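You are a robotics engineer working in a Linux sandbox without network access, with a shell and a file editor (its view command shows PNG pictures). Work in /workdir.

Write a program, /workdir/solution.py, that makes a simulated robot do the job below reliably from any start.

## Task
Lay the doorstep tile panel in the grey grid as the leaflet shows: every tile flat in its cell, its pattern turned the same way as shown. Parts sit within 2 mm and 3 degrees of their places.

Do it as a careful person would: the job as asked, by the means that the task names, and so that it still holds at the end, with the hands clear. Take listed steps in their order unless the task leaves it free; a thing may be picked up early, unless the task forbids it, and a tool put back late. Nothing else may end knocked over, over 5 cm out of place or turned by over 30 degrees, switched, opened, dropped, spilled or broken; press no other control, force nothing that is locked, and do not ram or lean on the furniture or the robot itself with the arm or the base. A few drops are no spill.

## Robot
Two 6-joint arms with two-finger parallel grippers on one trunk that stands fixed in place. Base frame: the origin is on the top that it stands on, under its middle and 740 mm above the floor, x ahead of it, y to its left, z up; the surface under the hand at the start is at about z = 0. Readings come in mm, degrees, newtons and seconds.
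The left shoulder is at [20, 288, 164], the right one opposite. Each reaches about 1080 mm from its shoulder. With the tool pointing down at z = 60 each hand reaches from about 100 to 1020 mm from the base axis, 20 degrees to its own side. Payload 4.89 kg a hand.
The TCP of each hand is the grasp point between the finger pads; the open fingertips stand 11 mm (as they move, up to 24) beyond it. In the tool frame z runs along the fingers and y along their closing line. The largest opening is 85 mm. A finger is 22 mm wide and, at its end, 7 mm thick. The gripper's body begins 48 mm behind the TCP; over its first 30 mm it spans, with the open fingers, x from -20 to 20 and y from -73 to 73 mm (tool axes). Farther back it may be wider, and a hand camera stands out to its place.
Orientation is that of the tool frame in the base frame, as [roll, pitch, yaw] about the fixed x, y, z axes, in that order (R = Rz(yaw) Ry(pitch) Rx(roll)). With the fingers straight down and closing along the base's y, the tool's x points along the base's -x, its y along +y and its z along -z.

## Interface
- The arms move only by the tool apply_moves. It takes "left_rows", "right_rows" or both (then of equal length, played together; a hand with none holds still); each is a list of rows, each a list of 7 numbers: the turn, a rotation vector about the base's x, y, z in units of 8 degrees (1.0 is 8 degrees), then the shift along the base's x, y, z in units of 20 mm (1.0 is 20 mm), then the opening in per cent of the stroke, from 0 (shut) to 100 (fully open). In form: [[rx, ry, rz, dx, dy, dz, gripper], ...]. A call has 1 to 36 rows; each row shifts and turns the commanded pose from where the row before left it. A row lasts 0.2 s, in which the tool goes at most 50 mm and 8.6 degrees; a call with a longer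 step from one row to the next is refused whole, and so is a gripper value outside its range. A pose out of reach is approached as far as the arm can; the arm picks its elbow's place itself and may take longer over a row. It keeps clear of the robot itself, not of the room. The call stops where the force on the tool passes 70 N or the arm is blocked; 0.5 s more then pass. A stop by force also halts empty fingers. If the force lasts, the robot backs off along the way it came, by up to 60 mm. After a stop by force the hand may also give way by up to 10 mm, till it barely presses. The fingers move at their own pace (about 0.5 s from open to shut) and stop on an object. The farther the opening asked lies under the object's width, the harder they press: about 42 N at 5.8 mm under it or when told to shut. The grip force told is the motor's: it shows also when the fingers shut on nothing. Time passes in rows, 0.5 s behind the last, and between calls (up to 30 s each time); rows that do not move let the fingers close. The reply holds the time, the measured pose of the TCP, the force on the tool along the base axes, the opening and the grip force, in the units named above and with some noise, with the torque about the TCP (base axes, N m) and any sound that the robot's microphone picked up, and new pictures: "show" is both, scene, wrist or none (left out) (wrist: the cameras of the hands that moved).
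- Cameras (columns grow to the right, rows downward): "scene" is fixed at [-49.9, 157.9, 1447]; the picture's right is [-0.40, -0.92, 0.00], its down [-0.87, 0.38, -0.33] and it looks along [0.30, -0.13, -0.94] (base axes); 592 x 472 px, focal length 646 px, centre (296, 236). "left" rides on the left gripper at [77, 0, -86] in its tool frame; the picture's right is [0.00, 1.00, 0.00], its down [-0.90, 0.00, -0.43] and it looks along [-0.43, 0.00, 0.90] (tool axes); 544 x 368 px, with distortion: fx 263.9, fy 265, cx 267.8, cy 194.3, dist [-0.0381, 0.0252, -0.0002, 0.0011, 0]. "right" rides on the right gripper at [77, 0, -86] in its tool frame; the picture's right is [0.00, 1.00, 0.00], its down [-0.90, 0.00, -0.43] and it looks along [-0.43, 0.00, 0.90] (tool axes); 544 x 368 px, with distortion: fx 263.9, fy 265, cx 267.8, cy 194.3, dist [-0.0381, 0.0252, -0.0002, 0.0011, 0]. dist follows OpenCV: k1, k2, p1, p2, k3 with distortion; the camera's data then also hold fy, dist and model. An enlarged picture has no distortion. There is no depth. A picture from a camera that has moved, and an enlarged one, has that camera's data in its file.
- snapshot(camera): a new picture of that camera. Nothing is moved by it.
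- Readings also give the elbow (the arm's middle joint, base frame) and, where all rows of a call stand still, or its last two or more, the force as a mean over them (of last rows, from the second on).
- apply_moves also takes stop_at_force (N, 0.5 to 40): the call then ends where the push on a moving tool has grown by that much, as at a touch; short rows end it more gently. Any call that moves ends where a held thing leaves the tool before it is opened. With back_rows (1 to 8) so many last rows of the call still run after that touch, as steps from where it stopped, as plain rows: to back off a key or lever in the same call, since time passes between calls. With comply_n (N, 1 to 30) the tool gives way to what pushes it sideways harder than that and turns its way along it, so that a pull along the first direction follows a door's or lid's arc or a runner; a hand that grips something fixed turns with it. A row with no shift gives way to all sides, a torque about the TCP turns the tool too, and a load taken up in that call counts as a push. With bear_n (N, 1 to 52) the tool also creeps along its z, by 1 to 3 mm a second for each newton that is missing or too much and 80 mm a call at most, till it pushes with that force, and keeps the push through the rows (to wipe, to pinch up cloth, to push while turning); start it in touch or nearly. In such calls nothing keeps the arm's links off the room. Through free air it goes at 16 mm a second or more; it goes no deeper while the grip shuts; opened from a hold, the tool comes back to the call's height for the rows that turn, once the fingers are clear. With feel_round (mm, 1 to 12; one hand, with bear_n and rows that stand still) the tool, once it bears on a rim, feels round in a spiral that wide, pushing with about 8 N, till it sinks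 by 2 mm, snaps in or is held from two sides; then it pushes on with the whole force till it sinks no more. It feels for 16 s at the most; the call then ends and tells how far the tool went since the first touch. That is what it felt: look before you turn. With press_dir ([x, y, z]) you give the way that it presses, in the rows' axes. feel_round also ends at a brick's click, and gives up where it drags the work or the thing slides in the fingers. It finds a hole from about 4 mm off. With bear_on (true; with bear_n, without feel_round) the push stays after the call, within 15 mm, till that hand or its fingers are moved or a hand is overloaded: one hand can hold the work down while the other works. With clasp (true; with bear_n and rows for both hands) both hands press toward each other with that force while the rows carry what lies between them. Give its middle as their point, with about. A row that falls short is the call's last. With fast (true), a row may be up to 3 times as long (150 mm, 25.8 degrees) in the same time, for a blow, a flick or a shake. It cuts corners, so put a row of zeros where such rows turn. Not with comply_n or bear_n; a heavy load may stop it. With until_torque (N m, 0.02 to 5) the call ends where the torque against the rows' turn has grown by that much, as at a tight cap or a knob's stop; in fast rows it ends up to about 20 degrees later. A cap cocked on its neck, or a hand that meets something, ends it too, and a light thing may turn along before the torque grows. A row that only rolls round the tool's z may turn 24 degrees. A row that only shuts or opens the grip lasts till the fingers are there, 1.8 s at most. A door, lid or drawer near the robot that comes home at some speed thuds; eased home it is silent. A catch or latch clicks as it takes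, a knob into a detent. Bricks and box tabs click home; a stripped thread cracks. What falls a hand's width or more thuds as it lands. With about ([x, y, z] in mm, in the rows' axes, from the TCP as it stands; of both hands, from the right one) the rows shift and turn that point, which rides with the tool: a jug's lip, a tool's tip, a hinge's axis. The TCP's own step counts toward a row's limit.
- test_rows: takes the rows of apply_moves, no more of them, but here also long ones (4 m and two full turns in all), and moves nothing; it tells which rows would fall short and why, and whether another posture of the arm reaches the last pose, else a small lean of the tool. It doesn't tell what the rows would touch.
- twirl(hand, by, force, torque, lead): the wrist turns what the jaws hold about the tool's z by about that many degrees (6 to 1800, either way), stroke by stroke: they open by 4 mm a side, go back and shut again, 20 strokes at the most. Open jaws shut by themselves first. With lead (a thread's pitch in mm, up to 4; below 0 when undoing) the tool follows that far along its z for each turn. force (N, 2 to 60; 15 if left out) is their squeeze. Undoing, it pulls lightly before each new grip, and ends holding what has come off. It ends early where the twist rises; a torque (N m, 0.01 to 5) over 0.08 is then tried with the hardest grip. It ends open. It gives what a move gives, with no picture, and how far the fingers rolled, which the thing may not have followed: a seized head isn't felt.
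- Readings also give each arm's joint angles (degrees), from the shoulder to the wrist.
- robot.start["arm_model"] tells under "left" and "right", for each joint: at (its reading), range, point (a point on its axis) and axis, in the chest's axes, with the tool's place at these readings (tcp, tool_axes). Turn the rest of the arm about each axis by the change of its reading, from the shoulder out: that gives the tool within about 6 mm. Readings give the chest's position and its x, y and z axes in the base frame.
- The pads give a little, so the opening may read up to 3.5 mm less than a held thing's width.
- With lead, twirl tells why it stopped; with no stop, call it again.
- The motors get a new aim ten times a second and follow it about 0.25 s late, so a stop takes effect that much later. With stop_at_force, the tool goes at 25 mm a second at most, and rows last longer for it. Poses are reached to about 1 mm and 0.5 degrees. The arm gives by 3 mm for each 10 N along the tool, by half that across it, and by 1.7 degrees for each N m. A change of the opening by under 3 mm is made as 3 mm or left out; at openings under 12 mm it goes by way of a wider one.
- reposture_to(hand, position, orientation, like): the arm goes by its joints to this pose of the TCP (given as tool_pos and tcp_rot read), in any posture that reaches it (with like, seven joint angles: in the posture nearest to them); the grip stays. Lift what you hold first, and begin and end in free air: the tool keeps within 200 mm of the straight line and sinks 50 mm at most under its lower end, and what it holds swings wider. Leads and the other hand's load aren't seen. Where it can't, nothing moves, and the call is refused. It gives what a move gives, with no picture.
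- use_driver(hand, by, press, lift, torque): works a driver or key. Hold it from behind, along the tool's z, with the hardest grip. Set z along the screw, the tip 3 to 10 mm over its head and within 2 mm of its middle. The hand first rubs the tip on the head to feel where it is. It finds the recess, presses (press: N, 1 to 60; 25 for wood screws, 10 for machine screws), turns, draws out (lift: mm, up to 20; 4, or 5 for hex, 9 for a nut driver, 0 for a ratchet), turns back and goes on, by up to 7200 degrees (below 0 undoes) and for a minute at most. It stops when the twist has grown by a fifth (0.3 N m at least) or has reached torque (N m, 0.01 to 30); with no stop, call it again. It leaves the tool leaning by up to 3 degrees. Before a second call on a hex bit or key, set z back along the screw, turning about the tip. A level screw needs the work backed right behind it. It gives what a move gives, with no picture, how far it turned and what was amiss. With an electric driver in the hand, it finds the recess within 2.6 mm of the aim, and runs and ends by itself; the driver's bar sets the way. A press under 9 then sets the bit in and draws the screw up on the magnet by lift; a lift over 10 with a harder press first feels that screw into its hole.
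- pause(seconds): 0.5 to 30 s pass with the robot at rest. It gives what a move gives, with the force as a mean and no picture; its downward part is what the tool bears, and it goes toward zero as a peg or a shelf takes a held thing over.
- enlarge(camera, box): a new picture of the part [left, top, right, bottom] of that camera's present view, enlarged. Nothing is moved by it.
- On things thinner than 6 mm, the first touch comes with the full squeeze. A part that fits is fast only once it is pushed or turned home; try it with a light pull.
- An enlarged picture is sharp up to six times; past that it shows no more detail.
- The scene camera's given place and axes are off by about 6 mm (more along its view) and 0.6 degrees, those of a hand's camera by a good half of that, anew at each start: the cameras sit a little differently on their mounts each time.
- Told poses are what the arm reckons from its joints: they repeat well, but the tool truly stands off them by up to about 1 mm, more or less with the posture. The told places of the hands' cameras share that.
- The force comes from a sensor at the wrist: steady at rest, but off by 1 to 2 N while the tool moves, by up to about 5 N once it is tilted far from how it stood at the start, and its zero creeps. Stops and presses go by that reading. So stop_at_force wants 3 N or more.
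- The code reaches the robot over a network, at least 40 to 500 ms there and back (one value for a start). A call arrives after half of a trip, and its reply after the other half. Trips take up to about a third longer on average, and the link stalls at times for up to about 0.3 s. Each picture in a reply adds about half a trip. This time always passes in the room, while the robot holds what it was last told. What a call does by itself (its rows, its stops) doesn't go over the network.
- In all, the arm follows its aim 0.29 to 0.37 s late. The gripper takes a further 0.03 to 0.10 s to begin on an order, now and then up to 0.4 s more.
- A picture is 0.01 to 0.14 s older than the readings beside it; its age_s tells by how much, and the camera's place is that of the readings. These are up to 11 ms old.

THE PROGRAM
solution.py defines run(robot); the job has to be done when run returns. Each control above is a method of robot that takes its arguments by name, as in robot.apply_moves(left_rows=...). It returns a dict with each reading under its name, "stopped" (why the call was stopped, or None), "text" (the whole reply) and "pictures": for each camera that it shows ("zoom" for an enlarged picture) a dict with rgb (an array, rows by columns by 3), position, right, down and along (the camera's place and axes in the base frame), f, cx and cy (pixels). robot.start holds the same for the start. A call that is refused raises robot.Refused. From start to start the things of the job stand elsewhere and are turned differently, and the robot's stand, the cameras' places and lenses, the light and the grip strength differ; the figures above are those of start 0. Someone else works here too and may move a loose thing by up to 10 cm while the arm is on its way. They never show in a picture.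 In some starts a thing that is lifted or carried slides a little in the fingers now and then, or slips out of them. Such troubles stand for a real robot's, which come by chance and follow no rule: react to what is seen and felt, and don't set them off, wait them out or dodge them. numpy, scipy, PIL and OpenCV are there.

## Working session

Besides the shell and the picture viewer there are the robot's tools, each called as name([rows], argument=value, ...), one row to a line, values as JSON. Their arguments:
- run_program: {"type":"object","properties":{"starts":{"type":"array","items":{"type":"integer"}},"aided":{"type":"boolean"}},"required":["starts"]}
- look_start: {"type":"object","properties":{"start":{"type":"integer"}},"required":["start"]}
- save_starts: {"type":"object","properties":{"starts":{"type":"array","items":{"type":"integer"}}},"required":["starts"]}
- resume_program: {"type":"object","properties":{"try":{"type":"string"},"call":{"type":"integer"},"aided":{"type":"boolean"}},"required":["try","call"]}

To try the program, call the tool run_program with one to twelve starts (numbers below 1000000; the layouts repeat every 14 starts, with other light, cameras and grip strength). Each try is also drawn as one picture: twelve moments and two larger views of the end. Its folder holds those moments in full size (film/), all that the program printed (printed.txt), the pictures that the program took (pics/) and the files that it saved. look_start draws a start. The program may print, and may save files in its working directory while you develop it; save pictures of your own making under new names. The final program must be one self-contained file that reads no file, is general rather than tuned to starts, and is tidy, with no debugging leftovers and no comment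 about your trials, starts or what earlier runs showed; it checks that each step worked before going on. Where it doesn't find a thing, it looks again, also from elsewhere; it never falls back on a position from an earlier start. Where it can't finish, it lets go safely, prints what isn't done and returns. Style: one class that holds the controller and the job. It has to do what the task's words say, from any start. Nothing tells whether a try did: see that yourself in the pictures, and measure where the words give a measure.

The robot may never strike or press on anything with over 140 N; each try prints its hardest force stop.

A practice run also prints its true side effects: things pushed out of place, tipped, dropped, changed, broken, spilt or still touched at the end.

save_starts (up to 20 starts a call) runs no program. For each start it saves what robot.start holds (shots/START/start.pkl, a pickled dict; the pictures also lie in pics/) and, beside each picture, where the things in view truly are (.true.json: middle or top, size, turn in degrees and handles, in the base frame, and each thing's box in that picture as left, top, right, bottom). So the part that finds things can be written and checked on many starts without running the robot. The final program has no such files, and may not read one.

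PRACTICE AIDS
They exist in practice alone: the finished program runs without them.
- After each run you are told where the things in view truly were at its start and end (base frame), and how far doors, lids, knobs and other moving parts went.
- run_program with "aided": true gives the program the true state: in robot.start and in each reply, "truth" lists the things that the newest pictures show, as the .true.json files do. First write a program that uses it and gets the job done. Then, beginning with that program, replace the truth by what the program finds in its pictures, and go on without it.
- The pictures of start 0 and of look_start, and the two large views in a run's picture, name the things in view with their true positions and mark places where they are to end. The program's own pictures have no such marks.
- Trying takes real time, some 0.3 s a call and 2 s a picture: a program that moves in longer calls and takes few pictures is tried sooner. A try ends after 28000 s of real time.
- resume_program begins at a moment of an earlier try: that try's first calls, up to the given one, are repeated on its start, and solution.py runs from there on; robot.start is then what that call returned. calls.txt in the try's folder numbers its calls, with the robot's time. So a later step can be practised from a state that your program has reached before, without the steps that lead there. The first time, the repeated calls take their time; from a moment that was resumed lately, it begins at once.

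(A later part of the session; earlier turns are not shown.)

```bash
cd /workdir/dev && wc -l *.py && cat a_head.py b_vision.py
```

```text
  334 a_head.py
  217 b_vision.py
  285 c_robot.py
  198 d_see.py
  402 e_job.py
    5 ed.py
   54 lib.py
   35 p1_const.py
   64 p2_geo.py
   58 p3_arm.py
   26 plan_test.py
   62 tail.py
   29 x1.py
 1769 total
"""Lays the doorstep tile panel in its grey grid, step by step as on the leaflet.

The hand cameras find the grid, the leaflet and the tiles. The tiles end 3 mm
apart, so each is held by the top few millimetres of its sides, measured in the
hand, lowered into the mouth of its cell, let go and then inspected.
Lengths are in mm, angles in degrees, poses are 4 x 4 matrices.
"""
import functools
import itertools
from types import SimpleNamespace

import cv2
import numpy as np
from scipy.ndimage import gaussian_filter1d
from scipy.optimize import least_squares
from scipy.spatial.transform import Rotation

# ------------------------------------------------------------------ the robot
SIDE = {"left": 1, "right": -1}
OTHER = {"left": "right", "right": "left"}
UPPER_ARM, FOREARM, WRIST_LINK, WRIST_TO_TCP = 425.0, 392.0, 100.0, 242.0
UPPER_ARM_OFFSET, FOREARM_OFFSET, WRIST_OFFSET = 138.0, 7.0, 134.0
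STROKE, FINGER_WIDTH = 85.0, 22.0
ROW_SHIFT, ROW_TURN, MAX_ROWS = 20.0, 8.0, 36
FINGERS_DOWN = np.diag([-1.0, 1.0, -1.0, 1.0])
HIGH = 330.0  # at this height the hand passes over everything on the table

# Balls (x, y, z, radius) that wrap the camera post between the arms.
POST_BALLS = np.array(
    [(0, 0, 12, 52), (0, 0, 50, 45), (-220, 0, 920, 140)]
    + [(-0.27 * rise, 0, 100 + rise, 22) for rise in range(0, 750, 25)], float)
POST_BAR_CENTRE, POST_BAR_HALF = (-20, 0, 91), (96, 29, 12)

# ----------------------------------------------------------------- the things
THICKNESS = 12.0
RIB_TOP, RIB_HEIGHT = 11.0, 5.0
LEAFLET_WIDTH, LEAFLET_LENGTH, LEAFLET_LEAN = 420.0, 297.0, 30.0
WORK_AREA = np.array([(-75.0, -625.0), (680.0, 625.0)])
GREY_AGAINST_WOOD = np.array([-0.12, -0.22, 0.0])
BEVEL = 0.2  # by so much a tile's flat top is smaller than its outline
GLINT = 0.6  # finer detail than this along an edge is only glint
RIM = 9.0  # the width of the band around a thing that should look unlike it

# How far each coordinate of pose() may be off when a fit begins.
ON_TABLE = (8, 8, 0.2, 15, 0.1, 0.1)
ANYHOW = (8, 8, 6, 15, 8, 8)
IN_HAND = (3, 3, 0.1, 3, 0.1, 0.1)
IN_SEAT = (1, 1, 0.1, 1, 0.05, 0.05)
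GRID_NEARBY = (2, 2, 0.7, 1, 0.15, 0.15)
MOUNT_SPREAD = (4, 4, 4, 0.4, 0.4, 0.4)

# -------------------------------------------------------------------- the job
SURVEY_SPOTS = [(360, 110), (420, 420), (170, 540), (100, 180)]  # and their mirror images
LOOK_BACK = 65.0  # this far back along the fingers, the camera has a tile in mid-picture
FINGER_ROOM = 14.0  # the opening beyond a tile's width
SQUEEZE = 10.0  # the opening asked under a tile's width
SHALLOW_GRIP = 4.0  # how far the fingertips reach down the sides of a tile that is to be laid
TOUCH_FORCE, RUB_FORCE = 4.0, 6.0
CARRY_HEIGHT = 28.0  # of a tile's underside: over laid tiles, yet too low to tumble
LEANS = (0, 15, 30, -15, 45, -30, 55)
ATTEMPTS = 16  # actions spent on one cell


# ------------------------------------------------------------------- geometry
def pose(x=0.0, y=0.0, z=0.0, yaw=0.0, pitch=0.0, roll=0.0):
    matrix = np.eye(4)
    matrix[:3, :3] = Rotation.from_euler("ZYX", [yaw, pitch, roll], degrees=True).as_matrix()
    matrix[:3, 3] = x, y, z
    return matrix


def coordinates(matrix):
    """The arguments of pose() that give this matrix."""
    return np.r_[matrix[:3, 3], Rotation.from_matrix(matrix[:3, :3]).as_euler("ZYX", degrees=True)]


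def tool_pose(x, y, z, yaw=0.0, lean=0.0, roll=0.0):
    """The tool pointing down, leaning about the line on which the fingers close."""
    return pose(x, y, z, yaw, lean, roll) @ FINGERS_DOWN


def place(matrix, points):
    return np.asarray(points, float) @ matrix[:3, :3].T + matrix[:3, 3]


def raised(matrix, by):
    return pose(z=by) @ matrix


def wrap(angle, period=360.0):
    return (angle + period / 2) % period - period / 2


def turn_between(start, end):
    return Rotation.from_matrix(end[:3, :3] @ start[:3, :3].T).as_rotvec(degrees=True)


def distance(start, end):
    return np.linalg.norm(end[:3, 3] - start[:3, 3])


def close(start, end, shift, turn):
    return distance(start, end) < shift and np.linalg.norm(turn_between(start, end)) < turn


def straight(start, end, step):
    """Evenly spaced poses on the short way from start to end."""
    turn, shift = turn_between(start, end), end[:3, 3] - start[:3, 3]
    count = int(max(np.linalg.norm(shift) / step, np.linalg.norm(turn) / ROW_TURN)) + 1
    parts = np.arange(1, count + 1)[:, None] / count
    poses = np.tile(start, (count, 1, 1))
    poses[:, :3, :3] = Rotation.from_rotvec(parts * turn, degrees=True).as_matrix() @ start[:3, :3]
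    poses[:, :3, 3] += parts * shift
    return poses


def finger_reach(opening):
    """How far the fingertips stand beyond the TCP; they swing on a link."""
    return np.sqrt(57.05 ** 2 - (opening / 2 - 5) ** 2) - 32.7


def fingertip_height(tool, opening):
    """The height of the fingertips' lowest corner."""
    corners = np.c_[rectangle(FINGER_WIDTH, opening + 14), np.full(4, finger_reach(opening))]
    return place(tool, corners)[:, 2].min()


def hand_balls(opening):
    """Balls in the tool frame that wrap fingers (the first ten), palm, camera and wrist."""
    tip, knuckle = finger_reach(opening), 42 + 0.15 * opening
    finger = [(opening / 2 + 4, tip - 10, 11), (opening / 2 + 7, tip - 28, 13),
              (opening / 2 + 13, -22, 18), (knuckle, -48, 19), (knuckle, -74, 19)]
    balls = [(0, side * y, z, radius) for y, z, radius in finger for side in (1, -1)]
    balls += [(0, 0, -68, 30), (82, 0, -92, 21), (55, 0, -105, 10), (-46, 0, -95, 25)]
    balls += [(0, 0, z, 42) for z in range(-105, -270, -32)]
    return np.array(balls, float)


def carried(poses, balls):
    """Balls that ride on the tool, at each of its poses."""
    centres = np.einsum("nij,bj->nbi", poses[:, :3, :3], balls[:, :3]) + poses[:, None, :3, 3]
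    return np.concatenate([centres, np.broadcast_to(balls[:, 3:], (*centres.shape[:2], 1))], -1)


def ball_gaps(balls, others):
    """For each pose, the least gap between its balls and the others."""
    a, b = balls[..., :3], others[..., :3]
    squared = ((a ** 2).sum(-1)[..., :, None] + (b ** 2).sum(-1)[..., None, :]
               - 2 * a @ np.swapaxes(b, -1, -2))
    gaps = np.sqrt(np.maximum(squared, 0)) - balls[..., :, None, 3] - others[..., None, :, 3]
    return gaps.min((-1, -2))


def box_gaps(balls, box, half):
    """For each pose, the least gap between its balls and a box."""
    outside = np.abs(place(np.linalg.inv(box), balls[..., :3])) - half
    return (np.linalg.norm(np.maximum(outside, 0), axis=-1) - balls[..., 3]).min(-1)


def behind_balls(eye, points, balls):
    """Which points the balls hide from the eye."""
    rays = points - eye
    length = np.linalg.norm(rays, axis=-1, keepdims=True)
    centres = balls[:, :3] - eye
    ahead = (rays / length) @ centres.T
    nearest = np.clip(ahead, 0, length)
    return ((centres ** 2).sum(-1) - 2 * ahead * nearest + nearest ** 2 < balls[:, 3] ** 2).any(-1)


def behind_solid(eye, points, frame, faces):
    """Which points a convex solid hides; a face is (outward normal, offset) in its frame."""
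    to_frame = np.linalg.inv(frame)
    eye = place(to_frame, eye)
    room = faces[:, 3] - faces[:, :3] @ eye
    rate = (place(to_frame, points) - eye) @ faces[:, :3].T
    crossing = room / np.where(abs(rate) < 1e-9, 1e-9, rate)
    enters = np.where(rate <= -1e-9, crossing, 0).max(-1)
    return enters < np.where(rate > -1e-9, crossing, 1).min(-1).clip(max=1)


def box_faces(half):
    return np.c_[np.r_[np.eye(3), -np.eye(3)], np.r_[half, half]]


# ------------------------------------------------- the tiles and their cells
def rectangle(length, width):
    return np.array([(1, 1), (-1, 1), (-1, -1), (1, -1)]) * (length / 2, width / 2)


def disc(x, y, radius):
    angles = np.radians(np.arange(0, 360, 7.5))
    return np.c_[np.cos(angles), np.sin(angles)] * radius + (x, y)


def side_faces(polygon):
    """The sides of a convex, anticlockwise polygon as (outward normal, offset)."""
    along = np.roll(polygon, -1, 0) - polygon
    normals = np.c_[along[:, 1], -along[:, 0]] / np.linalg.norm(along, axis=1)[:, None]
    return np.c_[normals, np.zeros(len(polygon)), (normals * polygon).sum(1)]


def signed_depth(faces, points):
    """How far points lie inside a polygon's sides (below 0: outside)."""
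    sides = faces[faces[:, 2] == 0]
    return (sides[:, 3] - points[..., :2] @ sides[:, :2].T).min(-1)


def paint_at(layers, points):
    paint = np.full(points.shape[:-1], "", "U5")
    inside = signed_depth(side_faces(layers[0][1]), points) > 0
    for colour, polygon in layers:
        paint[inside & (signed_depth(side_faces(polygon), points) > 0)] = colour
    return paint


def edge_marks(layers, spacing):
    """Points on the outline and the pattern's edges, with normals and the colour they leave."""
    points, normals, colours = [], [], []
    for index, (_, polygon) in enumerate(layers):
        lengths = np.linalg.norm(np.roll(polygon, -1, 0) - polygon, axis=1)
        starts = np.r_[0, np.cumsum(lengths)]
        for run in np.arange(spacing / 2, starts[-1], spacing):
            side = np.searchsorted(starts, run) - 1
            normal = side_faces(polygon)[side, :2]
            tangent = np.array([-normal[1], normal[0]])
            point = polygon[side] + (run - starts[side]) * tangent
            normal = normal if index == 0 else -normal
            beside = point + np.outer((-spacing / 2, 0, spacing / 2), tangent)
            before, after = (set(paint_at(layers, beside + way * normal)) for way in (-1.2, 1.2))
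            if len(before) == len(after) == 1 and before != after and before != {""} \
                    and (index == 0 or after != {""}):
                points.append([*point, 0])
                normals.append([*normal, 0])
                colours += before
    return np.array(points), np.array(normals), np.array(colours)


def flat_shape(layers, period, grips=(), thickness=THICKNESS, spacing=2.5, bevel=BEVEL):
    """A prism whose top, at z = 0, is painted in layers; the first layer is its outline.

    It looks the same again after turning by the period. A grip is the yaw of a tool
    that holds it by two opposite sides.
    """
    layers = [(colour, np.array(polygon, float)) for colour, polygon in layers]
    outline = layers[0][1]
    points, normals, leaves = edge_marks(layers, spacing)
    length, width = np.ptp(outline, axis=0)
    return SimpleNamespace(
        layers=layers, colours=list(dict.fromkeys(colour for colour, _ in layers)),
        corners=np.c_[outline, np.zeros(len(outline))], length=length, width=width,
        radius=np.linalg.norm(outline, axis=1).max(), period=period, grips=grips,
        faces=np.r_[side_faces(outline), [(0, 0, 1, 0), (0, 0, -1, thickness)]],
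        points=points, normals=normals, leaves=leaves, spacing=spacing, bevel=bevel)


TWO_WAYS, FOUR_WAYS = (0, 180), (0, 90, 180, 270)
PETALS = [("blue", disc(x, y, 9.65)) for x, y in rectangle(22.6, 22.6)]
TEETH = [("black", [(x - 13.75, -12.5), (x + 13.75, -12.5), (x, 10)]) for x in np.arange(-2.5, 3) * 27.5]
SHAPES = {
    "triangle": flat_shape([("black", [(-26.08, -13.04), (26.08, -13.04), (0, 13.04)])], 360, TWO_WAYS),
    "flower": flat_shape([("cream", rectangle(56.4, 56.4)), *PETALS, ("cream", disc(0, 0, 7.8)),
                          ("red", disc(0, 0, 5.15))], 90, FOUR_WAYS),
    "green oblong": flat_shape([("green", rectangle(81, 39))], 180, TWO_WAYS),
    "red oblong": flat_shape([("red", rectangle(81, 39))], 180, TWO_WAYS),
    "sawtooth": flat_shape([("cream", rectangle(165, 25)), *TEETH], 360, TWO_WAYS),
    "fan": flat_shape([("cream", rectangle(39, 39)), ("blue", disc(19.5, 19.5, 34.3)),
                       ("cream", disc(19.5, 19.5, 22.6)), ("red", disc(19.5, 19.5, 14.8))], 360, FOUR_WAYS),
    "grid": flat_shape([("grey", rectangle(242.4, 186.8)), ("floor", rectangle(224, 168))], 180,
                       thickness=RIB_TOP, spacing=6.0, bevel=0.0),
}
TILES = [kind for kind in SHAPES if kind != "grid"]
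GRID, GRID_LUGS = SHAPES["grid"], side_faces(rectangle(290, 26))

# The leaflet's order: (tile, its top's pose over the middle of the grid's upper face).
SEATED = THICKNESS - RIB_HEIGHT
PANEL = (
    [("triangle", pose(yaw=yaw) @ pose(0, 44.24, SEATED)) for yaw in (45, 135, 225, 315)]
    + [("flower", pose(0, 0, SEATED, 45))]
    + [("green oblong", pose(yaw=yaw) @ pose(0, 63, SEATED)) for yaw in (90, 270)]
    + [("red oblong", pose(yaw=yaw) @ pose(0, 63, SEATED)) for yaw in (0, 180)]
    + [("sawtooth", pose(yaw=yaw) @ pose(0, 98, SEATED)) for yaw in (90, 270)]
    + [("fan", pose(yaw=yaw) @ pose(63, 63, SEATED)) for yaw in (0, 90, 180, 270)])


def around(frame, reach):
    return frame[:2, 3] + [[-reach], [reach]]


def same_looks(frame, period):
    return [frame @ pose(yaw=yaw) for yaw in range(0, 360, period)]


def nearest_turn(frame, like, period):
    return min(same_looks(frame, period), key=lambda turned: np.linalg.norm(turn_between(turned, like)))


def depth_in(tile, points):
    return signed_depth(SHAPES[tile.kind].faces, place(np.linalg.inv(tile.pose), points))


def tile_at(kind, frame):
    return SimpleNamespace(kind=kind, pose=frame)


def on_table(tile):
    return tile.pose[2, 3] < THICKNESS + 3.5


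def alike(tile, other, shift, turn):
    turned = nearest_turn(tile.pose, other.pose, SHAPES[tile.kind].period)
    return tile.kind == other.kind and close(turned, other.pose, shift, turn)


def collide(tile, other):
    """Whether two tiles can't both be where they are thought to be."""
    inside = max(depth_in(one, place(two.pose, 0.7 * SHAPES[two.kind].points)).max()
                 for one, two in ((tile, other), (other, tile)))
    return inside > 2 and abs(tile.pose[2, 3] - other.pose[2, 3]) < 3.5


def corner_shifts(kind, frame, goal):
    return place(frame, SHAPES[kind].corners) - place(goal, SHAPES[kind].corners)


def aside(kind, frame, goal):
    """How far the worst corner lies beside its place."""
    return np.linalg.norm(corner_shifts(kind, frame, goal)[:, :2], axis=1).max()


def spine(kind, count):
    """Points along the middle of a tile's top, each about half its width from its ends."""
    shape = SHAPES[kind]
    return np.outer(np.linspace(-1, 1, count), ((shape.length - shape.width) / 2, 0, 0))


# -------------------------------------------------------------------- cameras
def camera_pose(picture):
    camera = np.eye(4)
    axes = np.array([picture["right"], picture["down"], picture["along"]]).T
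    camera[:3, :3] = Rotation.from_matrix(axes).as_matrix()
    camera[:3, 3] = picture["position"]
    return camera


def camera_view(picture):
    return SimpleNamespace(
        image=np.asarray(picture["rgb"], np.float32), told=camera_pose(picture),
        focal=np.array([picture["f"], picture.get("fy") or picture["f"]]),
        centre=np.array([picture["cx"], picture["cy"]]) - 0.5,
        dist=np.zeros(5) if picture.get("dist") is None else np.array(picture["dist"]))


def project(camera, view, points):
    """Pixels of the points; those outside the lens's field come out far off the picture."""
    local = (points - camera[:3, 3]) @ camera[:3, :3]
    x, y = np.moveaxis(local[..., :2] / np.maximum(local[..., 2:], 1), -1, 0).clip(-3, 3)
    k1, k2, p1, p2, k3 = view.dist
    r2 = np.minimum(x * x + y * y, 2)
    radial = 1 + r2 * (k1 + r2 * (k2 + r2 * k3))
    bent = [x * radial + 2 * p1 * x * y + p2 * (r2 + 2 * x * x),
            y * radial + 2 * p2 * x * y + p1 * (r2 + 2 * y * y)]
    return np.stack(bent, -1) * view.focal + view.centre


def sample(view, image, points, outside=0.0):
    """The values of an image of this view at a 2-d array of points."""
    pixels = project(view.camera, view, points).astype(np.float32)
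    return cv2.remap(image, pixels, None, cv2.INTER_LINEAR, borderValue=(outside,) * 4)


def level_points(area, height, pixel):
    """A lattice of points, with rows along x, over a rectangle at that height."""
    x, y = np.meshgrid(*(np.arange(low, high, pixel) for low, high in np.transpose(area)))
    return np.dstack([x, y, np.full(x.shape, height)])


def ramp(values, low, high):
    return np.clip((values - low) / (high - low), 0, 1)


def tints(image):
    """Red over green, green over blue and brightness, all as logarithms."""
    red, green, blue = cv2.split(np.log(cv2.GaussianBlur(image, (0, 0), 0.7) + 4))
    return cv2.merge([red - green, green - blue, (red + green + blue) / 3])


def colour_evidence(image, wood):
    """How much each pixel looks like each glaze, judged against the table's wood."""
    tint = tints(image)
    bare = np.linalg.norm(tint[..., :2] - wood[:2], axis=-1) < 0.06
    if bare.mean() > 0.05:
        wood = np.median(tint[bare], 0)
    warm, yellow, light = cv2.split((tint - wood - GREY_AGAINST_WOOD).astype(np.float32))
    red = ramp(warm, 0.19, 0.30)
    green = ramp(-warm, 0.05, 0.13) * ramp(yellow, -0.08, 0.0)
    blue = ramp(-warm - yellow, 0.12, 0.28) * ramp(-yellow, 0.0, 0.1)
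    plain = (1 - red) * (1 - green) * (1 - blue)
    neutral = ramp(np.hypot(warm, yellow), 0.18, 0.09) * plain
    grey = ramp(np.hypot(warm + 0.03, yellow + 0.04), 0.2, 0.12)
    return {"red": red, "green": green, "blue": blue, "grey": grey, "floor": grey,
            "cream": ramp(light, 0.15, 0.35) * ramp(yellow, 0.0, 0.08) * plain,
            "black": neutral * ramp(light, 0.42, 0.27),
            "ground": ramp(np.hypot(warm - 0.12, yellow - 0.22), 0.24, 0.15),
            "light": light + 4,
            "white": ramp(light, 0.18, 0.36) * ramp(np.hypot(warm, yellow), 0.22, 0.14)}


@functools.cache
def template(kind, pixel):
    """Weights, one layer per colour and a last one for the rim around the shape."""
    shape = SHAPES[kind]
    size = int((shape.radius + RIM) / pixel) + 1
    points = np.mgrid[-3 * size - 1:3 * size + 2, -3 * size - 1:3 * size + 2].T * pixel / 3
    paint, outside = paint_at(shape.layers, points), -signed_depth(shape.faces, points)
    layers = [paint == colour for colour in shape.colours] + [(outside > RIM / 3) & (outside < RIM)]
    shares = [0.6 / len(shape.colours)] * len(shape.colours) + [0.4]
    fine = np.dstack([9 * share * layer / layer.sum() for share, layer in zip(shares, layers)])
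    return cv2.resize(fine.astype(np.float32), (2 * size + 1,) * 2, interpolation=cv2.INTER_AREA)


def best_matches(kind, maps, pixel):
    """Where a shape fits maps of colour evidence: (score, row, column, yaw) for each peak."""
    shape, weights = SHAPES[kind], template(kind, pixel)
    own = [maps[colour] for colour in shape.colours]
    evidence = cv2.merge(own + [maps["ground"] * (1 - np.max(own, 0))])
    step = np.clip(np.degrees(2 * pixel / shape.radius), 2, 12)
    yaws = np.linspace(0, shape.period, int(shape.period / step), endpoint=False)
    size = len(weights) // 2
    turned = [cv2.warpAffine(weights, cv2.getRotationMatrix2D((size, size), -yaw, 1), weights.shape[:2])
              for yaw in yaws]
    any_way = np.mean(turned, 0)
    likely = np.ones(own[0].shape, bool)
    for layer, colour in enumerate(own):
        expected = (any_way[..., layer] * weights[..., layer]).sum() / weights[..., layer].max()
        likely &= cv2.filter2D(colour, -1, any_way[..., layer], borderType=cv2.BORDER_CONSTANT) > 0.45 * expected
    evidence = np.pad(evidence, ((size, size), (size, size), (0, 0)))
    matches = []
    for left, top, width, height, _ in cv2.connectedComponentsWithStats(likely.astype(np.uint8))[2][1:]:
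        window = evidence[top:top + height + 2 * size, left:left + width + 2 * size]
        scores = np.array([cv2.matchTemplate(window, weight, cv2.TM_CCORR) for weight in turned])
        best = scores.max(0)
        peaks = (best > 0.7) & (best == cv2.dilate(best, np.ones((int(size * 1.4),) * 2)))
        matches += [(best[row, column], top + row, left + column, yaws[scores[:, row, column].argmax()])
                    for row, column in np.argwhere(peaks)]
    return matches


def visible(view, points):
    """Which points lie in the picture with nothing in front of them."""
    eye = view.camera[:3, 3]
    pixels = project(view.camera, view, points)
    seen = ((pixels > 2) & (pixels < np.array(view.image.shape[1::-1]) - 3)).all(-1)
    hidden = behind_balls(eye, points[seen], view.blockers)
    for frame, faces in view.solids + [(tile.pose, SHAPES[tile.kind].faces) for tile in view.tiles]:
        hidden |= behind_solid(eye, points[seen], frame, faces)
    seen[seen] = ~hidden
    return seen


def find_edges(view, shape, frame, reach, feet):
    """Looks across each edge mark of a shape at that pose for the step in colour.

    With feet, the lower edges of the walls that face the camera are looked for too.
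    """
    eye = place(np.linalg.inv(frame), view.camera[:3, 3])
    normals, leaves = shape.normals, shape.leaves
    outline = signed_depth(shape.faces, shape.points) < 0.1
    marks = shape.points - shape.bevel * normals * outline[:, None]
    if feet:
        wall = outline & (((eye - marks) * normals).sum(1) > 0.2 * eye[2])
        marks = np.r_[marks, shape.points[wall] - (0, 0, shape.faces[-1, 3])]
        normals, leaves = np.r_[normals, normals[wall]], np.r_[leaves, [""] * wall.sum()]
    seen = visible(view, place(frame, marks[:, None] + normals[:, None] * [[-1.5], [1.5]])).all(1)
    marks, normals, leaves = marks[seen], normals[seen], leaves[seen]
    if not seen.any():
        return None
    tangents = np.cross(normals, (0, 0, 1))
    grain = np.linalg.norm(eye - marks, axis=1).mean() / view.focal[0]
    step, reach = max(grain, GLINT) / 3, max(reach, 1.5 * grain)
    count = int(reach / step) + 9
    across = np.arange(-count, count + 1) * step
    lines = marks[:, None] + across[:, None] * normals[:, None]
    profile = np.mean([sample(view, view.image, place(frame, lines + along * tangents[:, None]))
                       for along in np.linspace(-0.4, 0.4, 5) * shape.spacing], 0)
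    slope = 3 * np.linalg.norm(gaussian_filter1d(profile, 2, axis=1, order=1), axis=-1)

    # Of several steps, the right one is that which leaves the colour found farther in. Gloss varies
    # over a tile, so the colour of the whole and that of the neighbourhood both count.
    inner = sample(view, view.image, place(frame, marks - shape.spacing * 0.7 * normals)[None])[0]
    leaving = np.ones_like(slope)
    for colour in set(leaves) - {""}:
        group = leaves == colour
        nearby = np.linalg.norm(marks[group, None] - marks[group], axis=-1).argsort(1)[:, :7]
        expected = np.stack([np.median(inner[group], 0) + 0 * inner[group], np.median(inner[group][nearby], 1)])
        unlike = np.linalg.norm(np.roll(profile[group], 7, 1) - expected[:, :, None], axis=-1)
        unlike /= 8 + 0.12 * np.linalg.norm(expected, axis=-1, keepdims=True)
        leaving[group] = 1 / (1 + unlike.min(0) ** 2)
    peaks = (slope >= np.roll(slope, 1, 1)) & (slope > np.roll(slope, -1, 1)) & (abs(across) <= reach)
    merit = peaks * slope / (slope + 10) * leaving * np.exp(-0.5 * (across / reach) ** 2)
    index = merit[:, 1:-1].argmax(1) + 1
    before, at, after = (slope[np.arange(len(marks)), index + shift] for shift in (-1, 0, 1))
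    offset = across[index] + step * 0.5 * (before - after) / np.minimum(before + after - 2 * at, -1e-6)
    found = (merit.max(1) > 0.03) & (at > 2.5)
    points = marks + np.where(found, offset, 0)[:, None] * normals
    pixels = project(view.camera, view, place(frame, points))
    along = project(view.camera, view, place(frame, points + tangents)) - pixels
    return SimpleNamespace(
        view=view, marks=marks, pixels=pixels, found=found, grain=grain,
        weight=found * at / (at + 5) * np.where(leaves == "", 0.5, 1),
        across=along[:, ::-1] * (1, -1) / np.linalg.norm(along, axis=1)[:, None] * grain)


def fit_shape(views, shape, start, spread, reaches, feet=False, mount_spread=(), hints=None):
    """The pose near start at which a shape's edges fit the pictures best.

    The spreads say how far each coordinate may be off. With mount_spread the views' camera
    is corrected as well, and hints say where each view shows the shape before that.
    The support is the share of the top's edges in view that fit.
    """
    spreads = np.r_[spread, mount_spread]
    values = np.zeros(len(spreads))
    cameras = {id(view): view.camera for view in views}

    def misses(values):
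        frame, mount = start @ pose(*values[:6]), pose(*values[6:])
        return np.concatenate([
            ((project(cameras[id(edge.view)] @ mount, edge.view, place(frame, edge.marks))
              - edge.pixels) * edge.across).sum(1) for edge in edges])

    def costs(values):
        miss = misses(values)
        return np.r_[weights * miss / np.hypot(1, miss / outlying) / 0.15, values / spreads]

    for reach in reaches:
        frames = hints or [start @ pose(*values[:6])] * len(views)
        edges = [find_edges(view, shape, frame, reach, feet) for view, frame in zip(views, frames)]
        edges = [edge for edge in edges if edge]
        if not edges:
            return SimpleNamespace(pose=start, mount=np.eye(4), support=0.0, shown=0.0)
        weights = np.concatenate([edge.weight for edge in edges])
        outlying, hints = 20 if hints else max(reach / 2.5, 0.7), None
        values = least_squares(costs, values, x_scale=spreads.clip(max=1), max_nfev=12).x
        for view in views:
            view.camera = cameras[id(view)] @ pose(*values[6:])
    tolerance = np.concatenate([edge.found * (0.3 + 0.5 * max(edge.grain, GLINT)) for edge in edges])
    top = np.concatenate([edge.marks[:, 2] == 0 for edge in edges])
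    return SimpleNamespace(
        pose=start @ pose(*values[:6]), mount=pose(*values[6:]),
        support=(abs(misses(values)) < tolerance)[top].sum() / max(top.sum(), 1),
        shown=max((edge.marks[:, 2] == 0).sum() for edge in edges) / len(shape.points))
```

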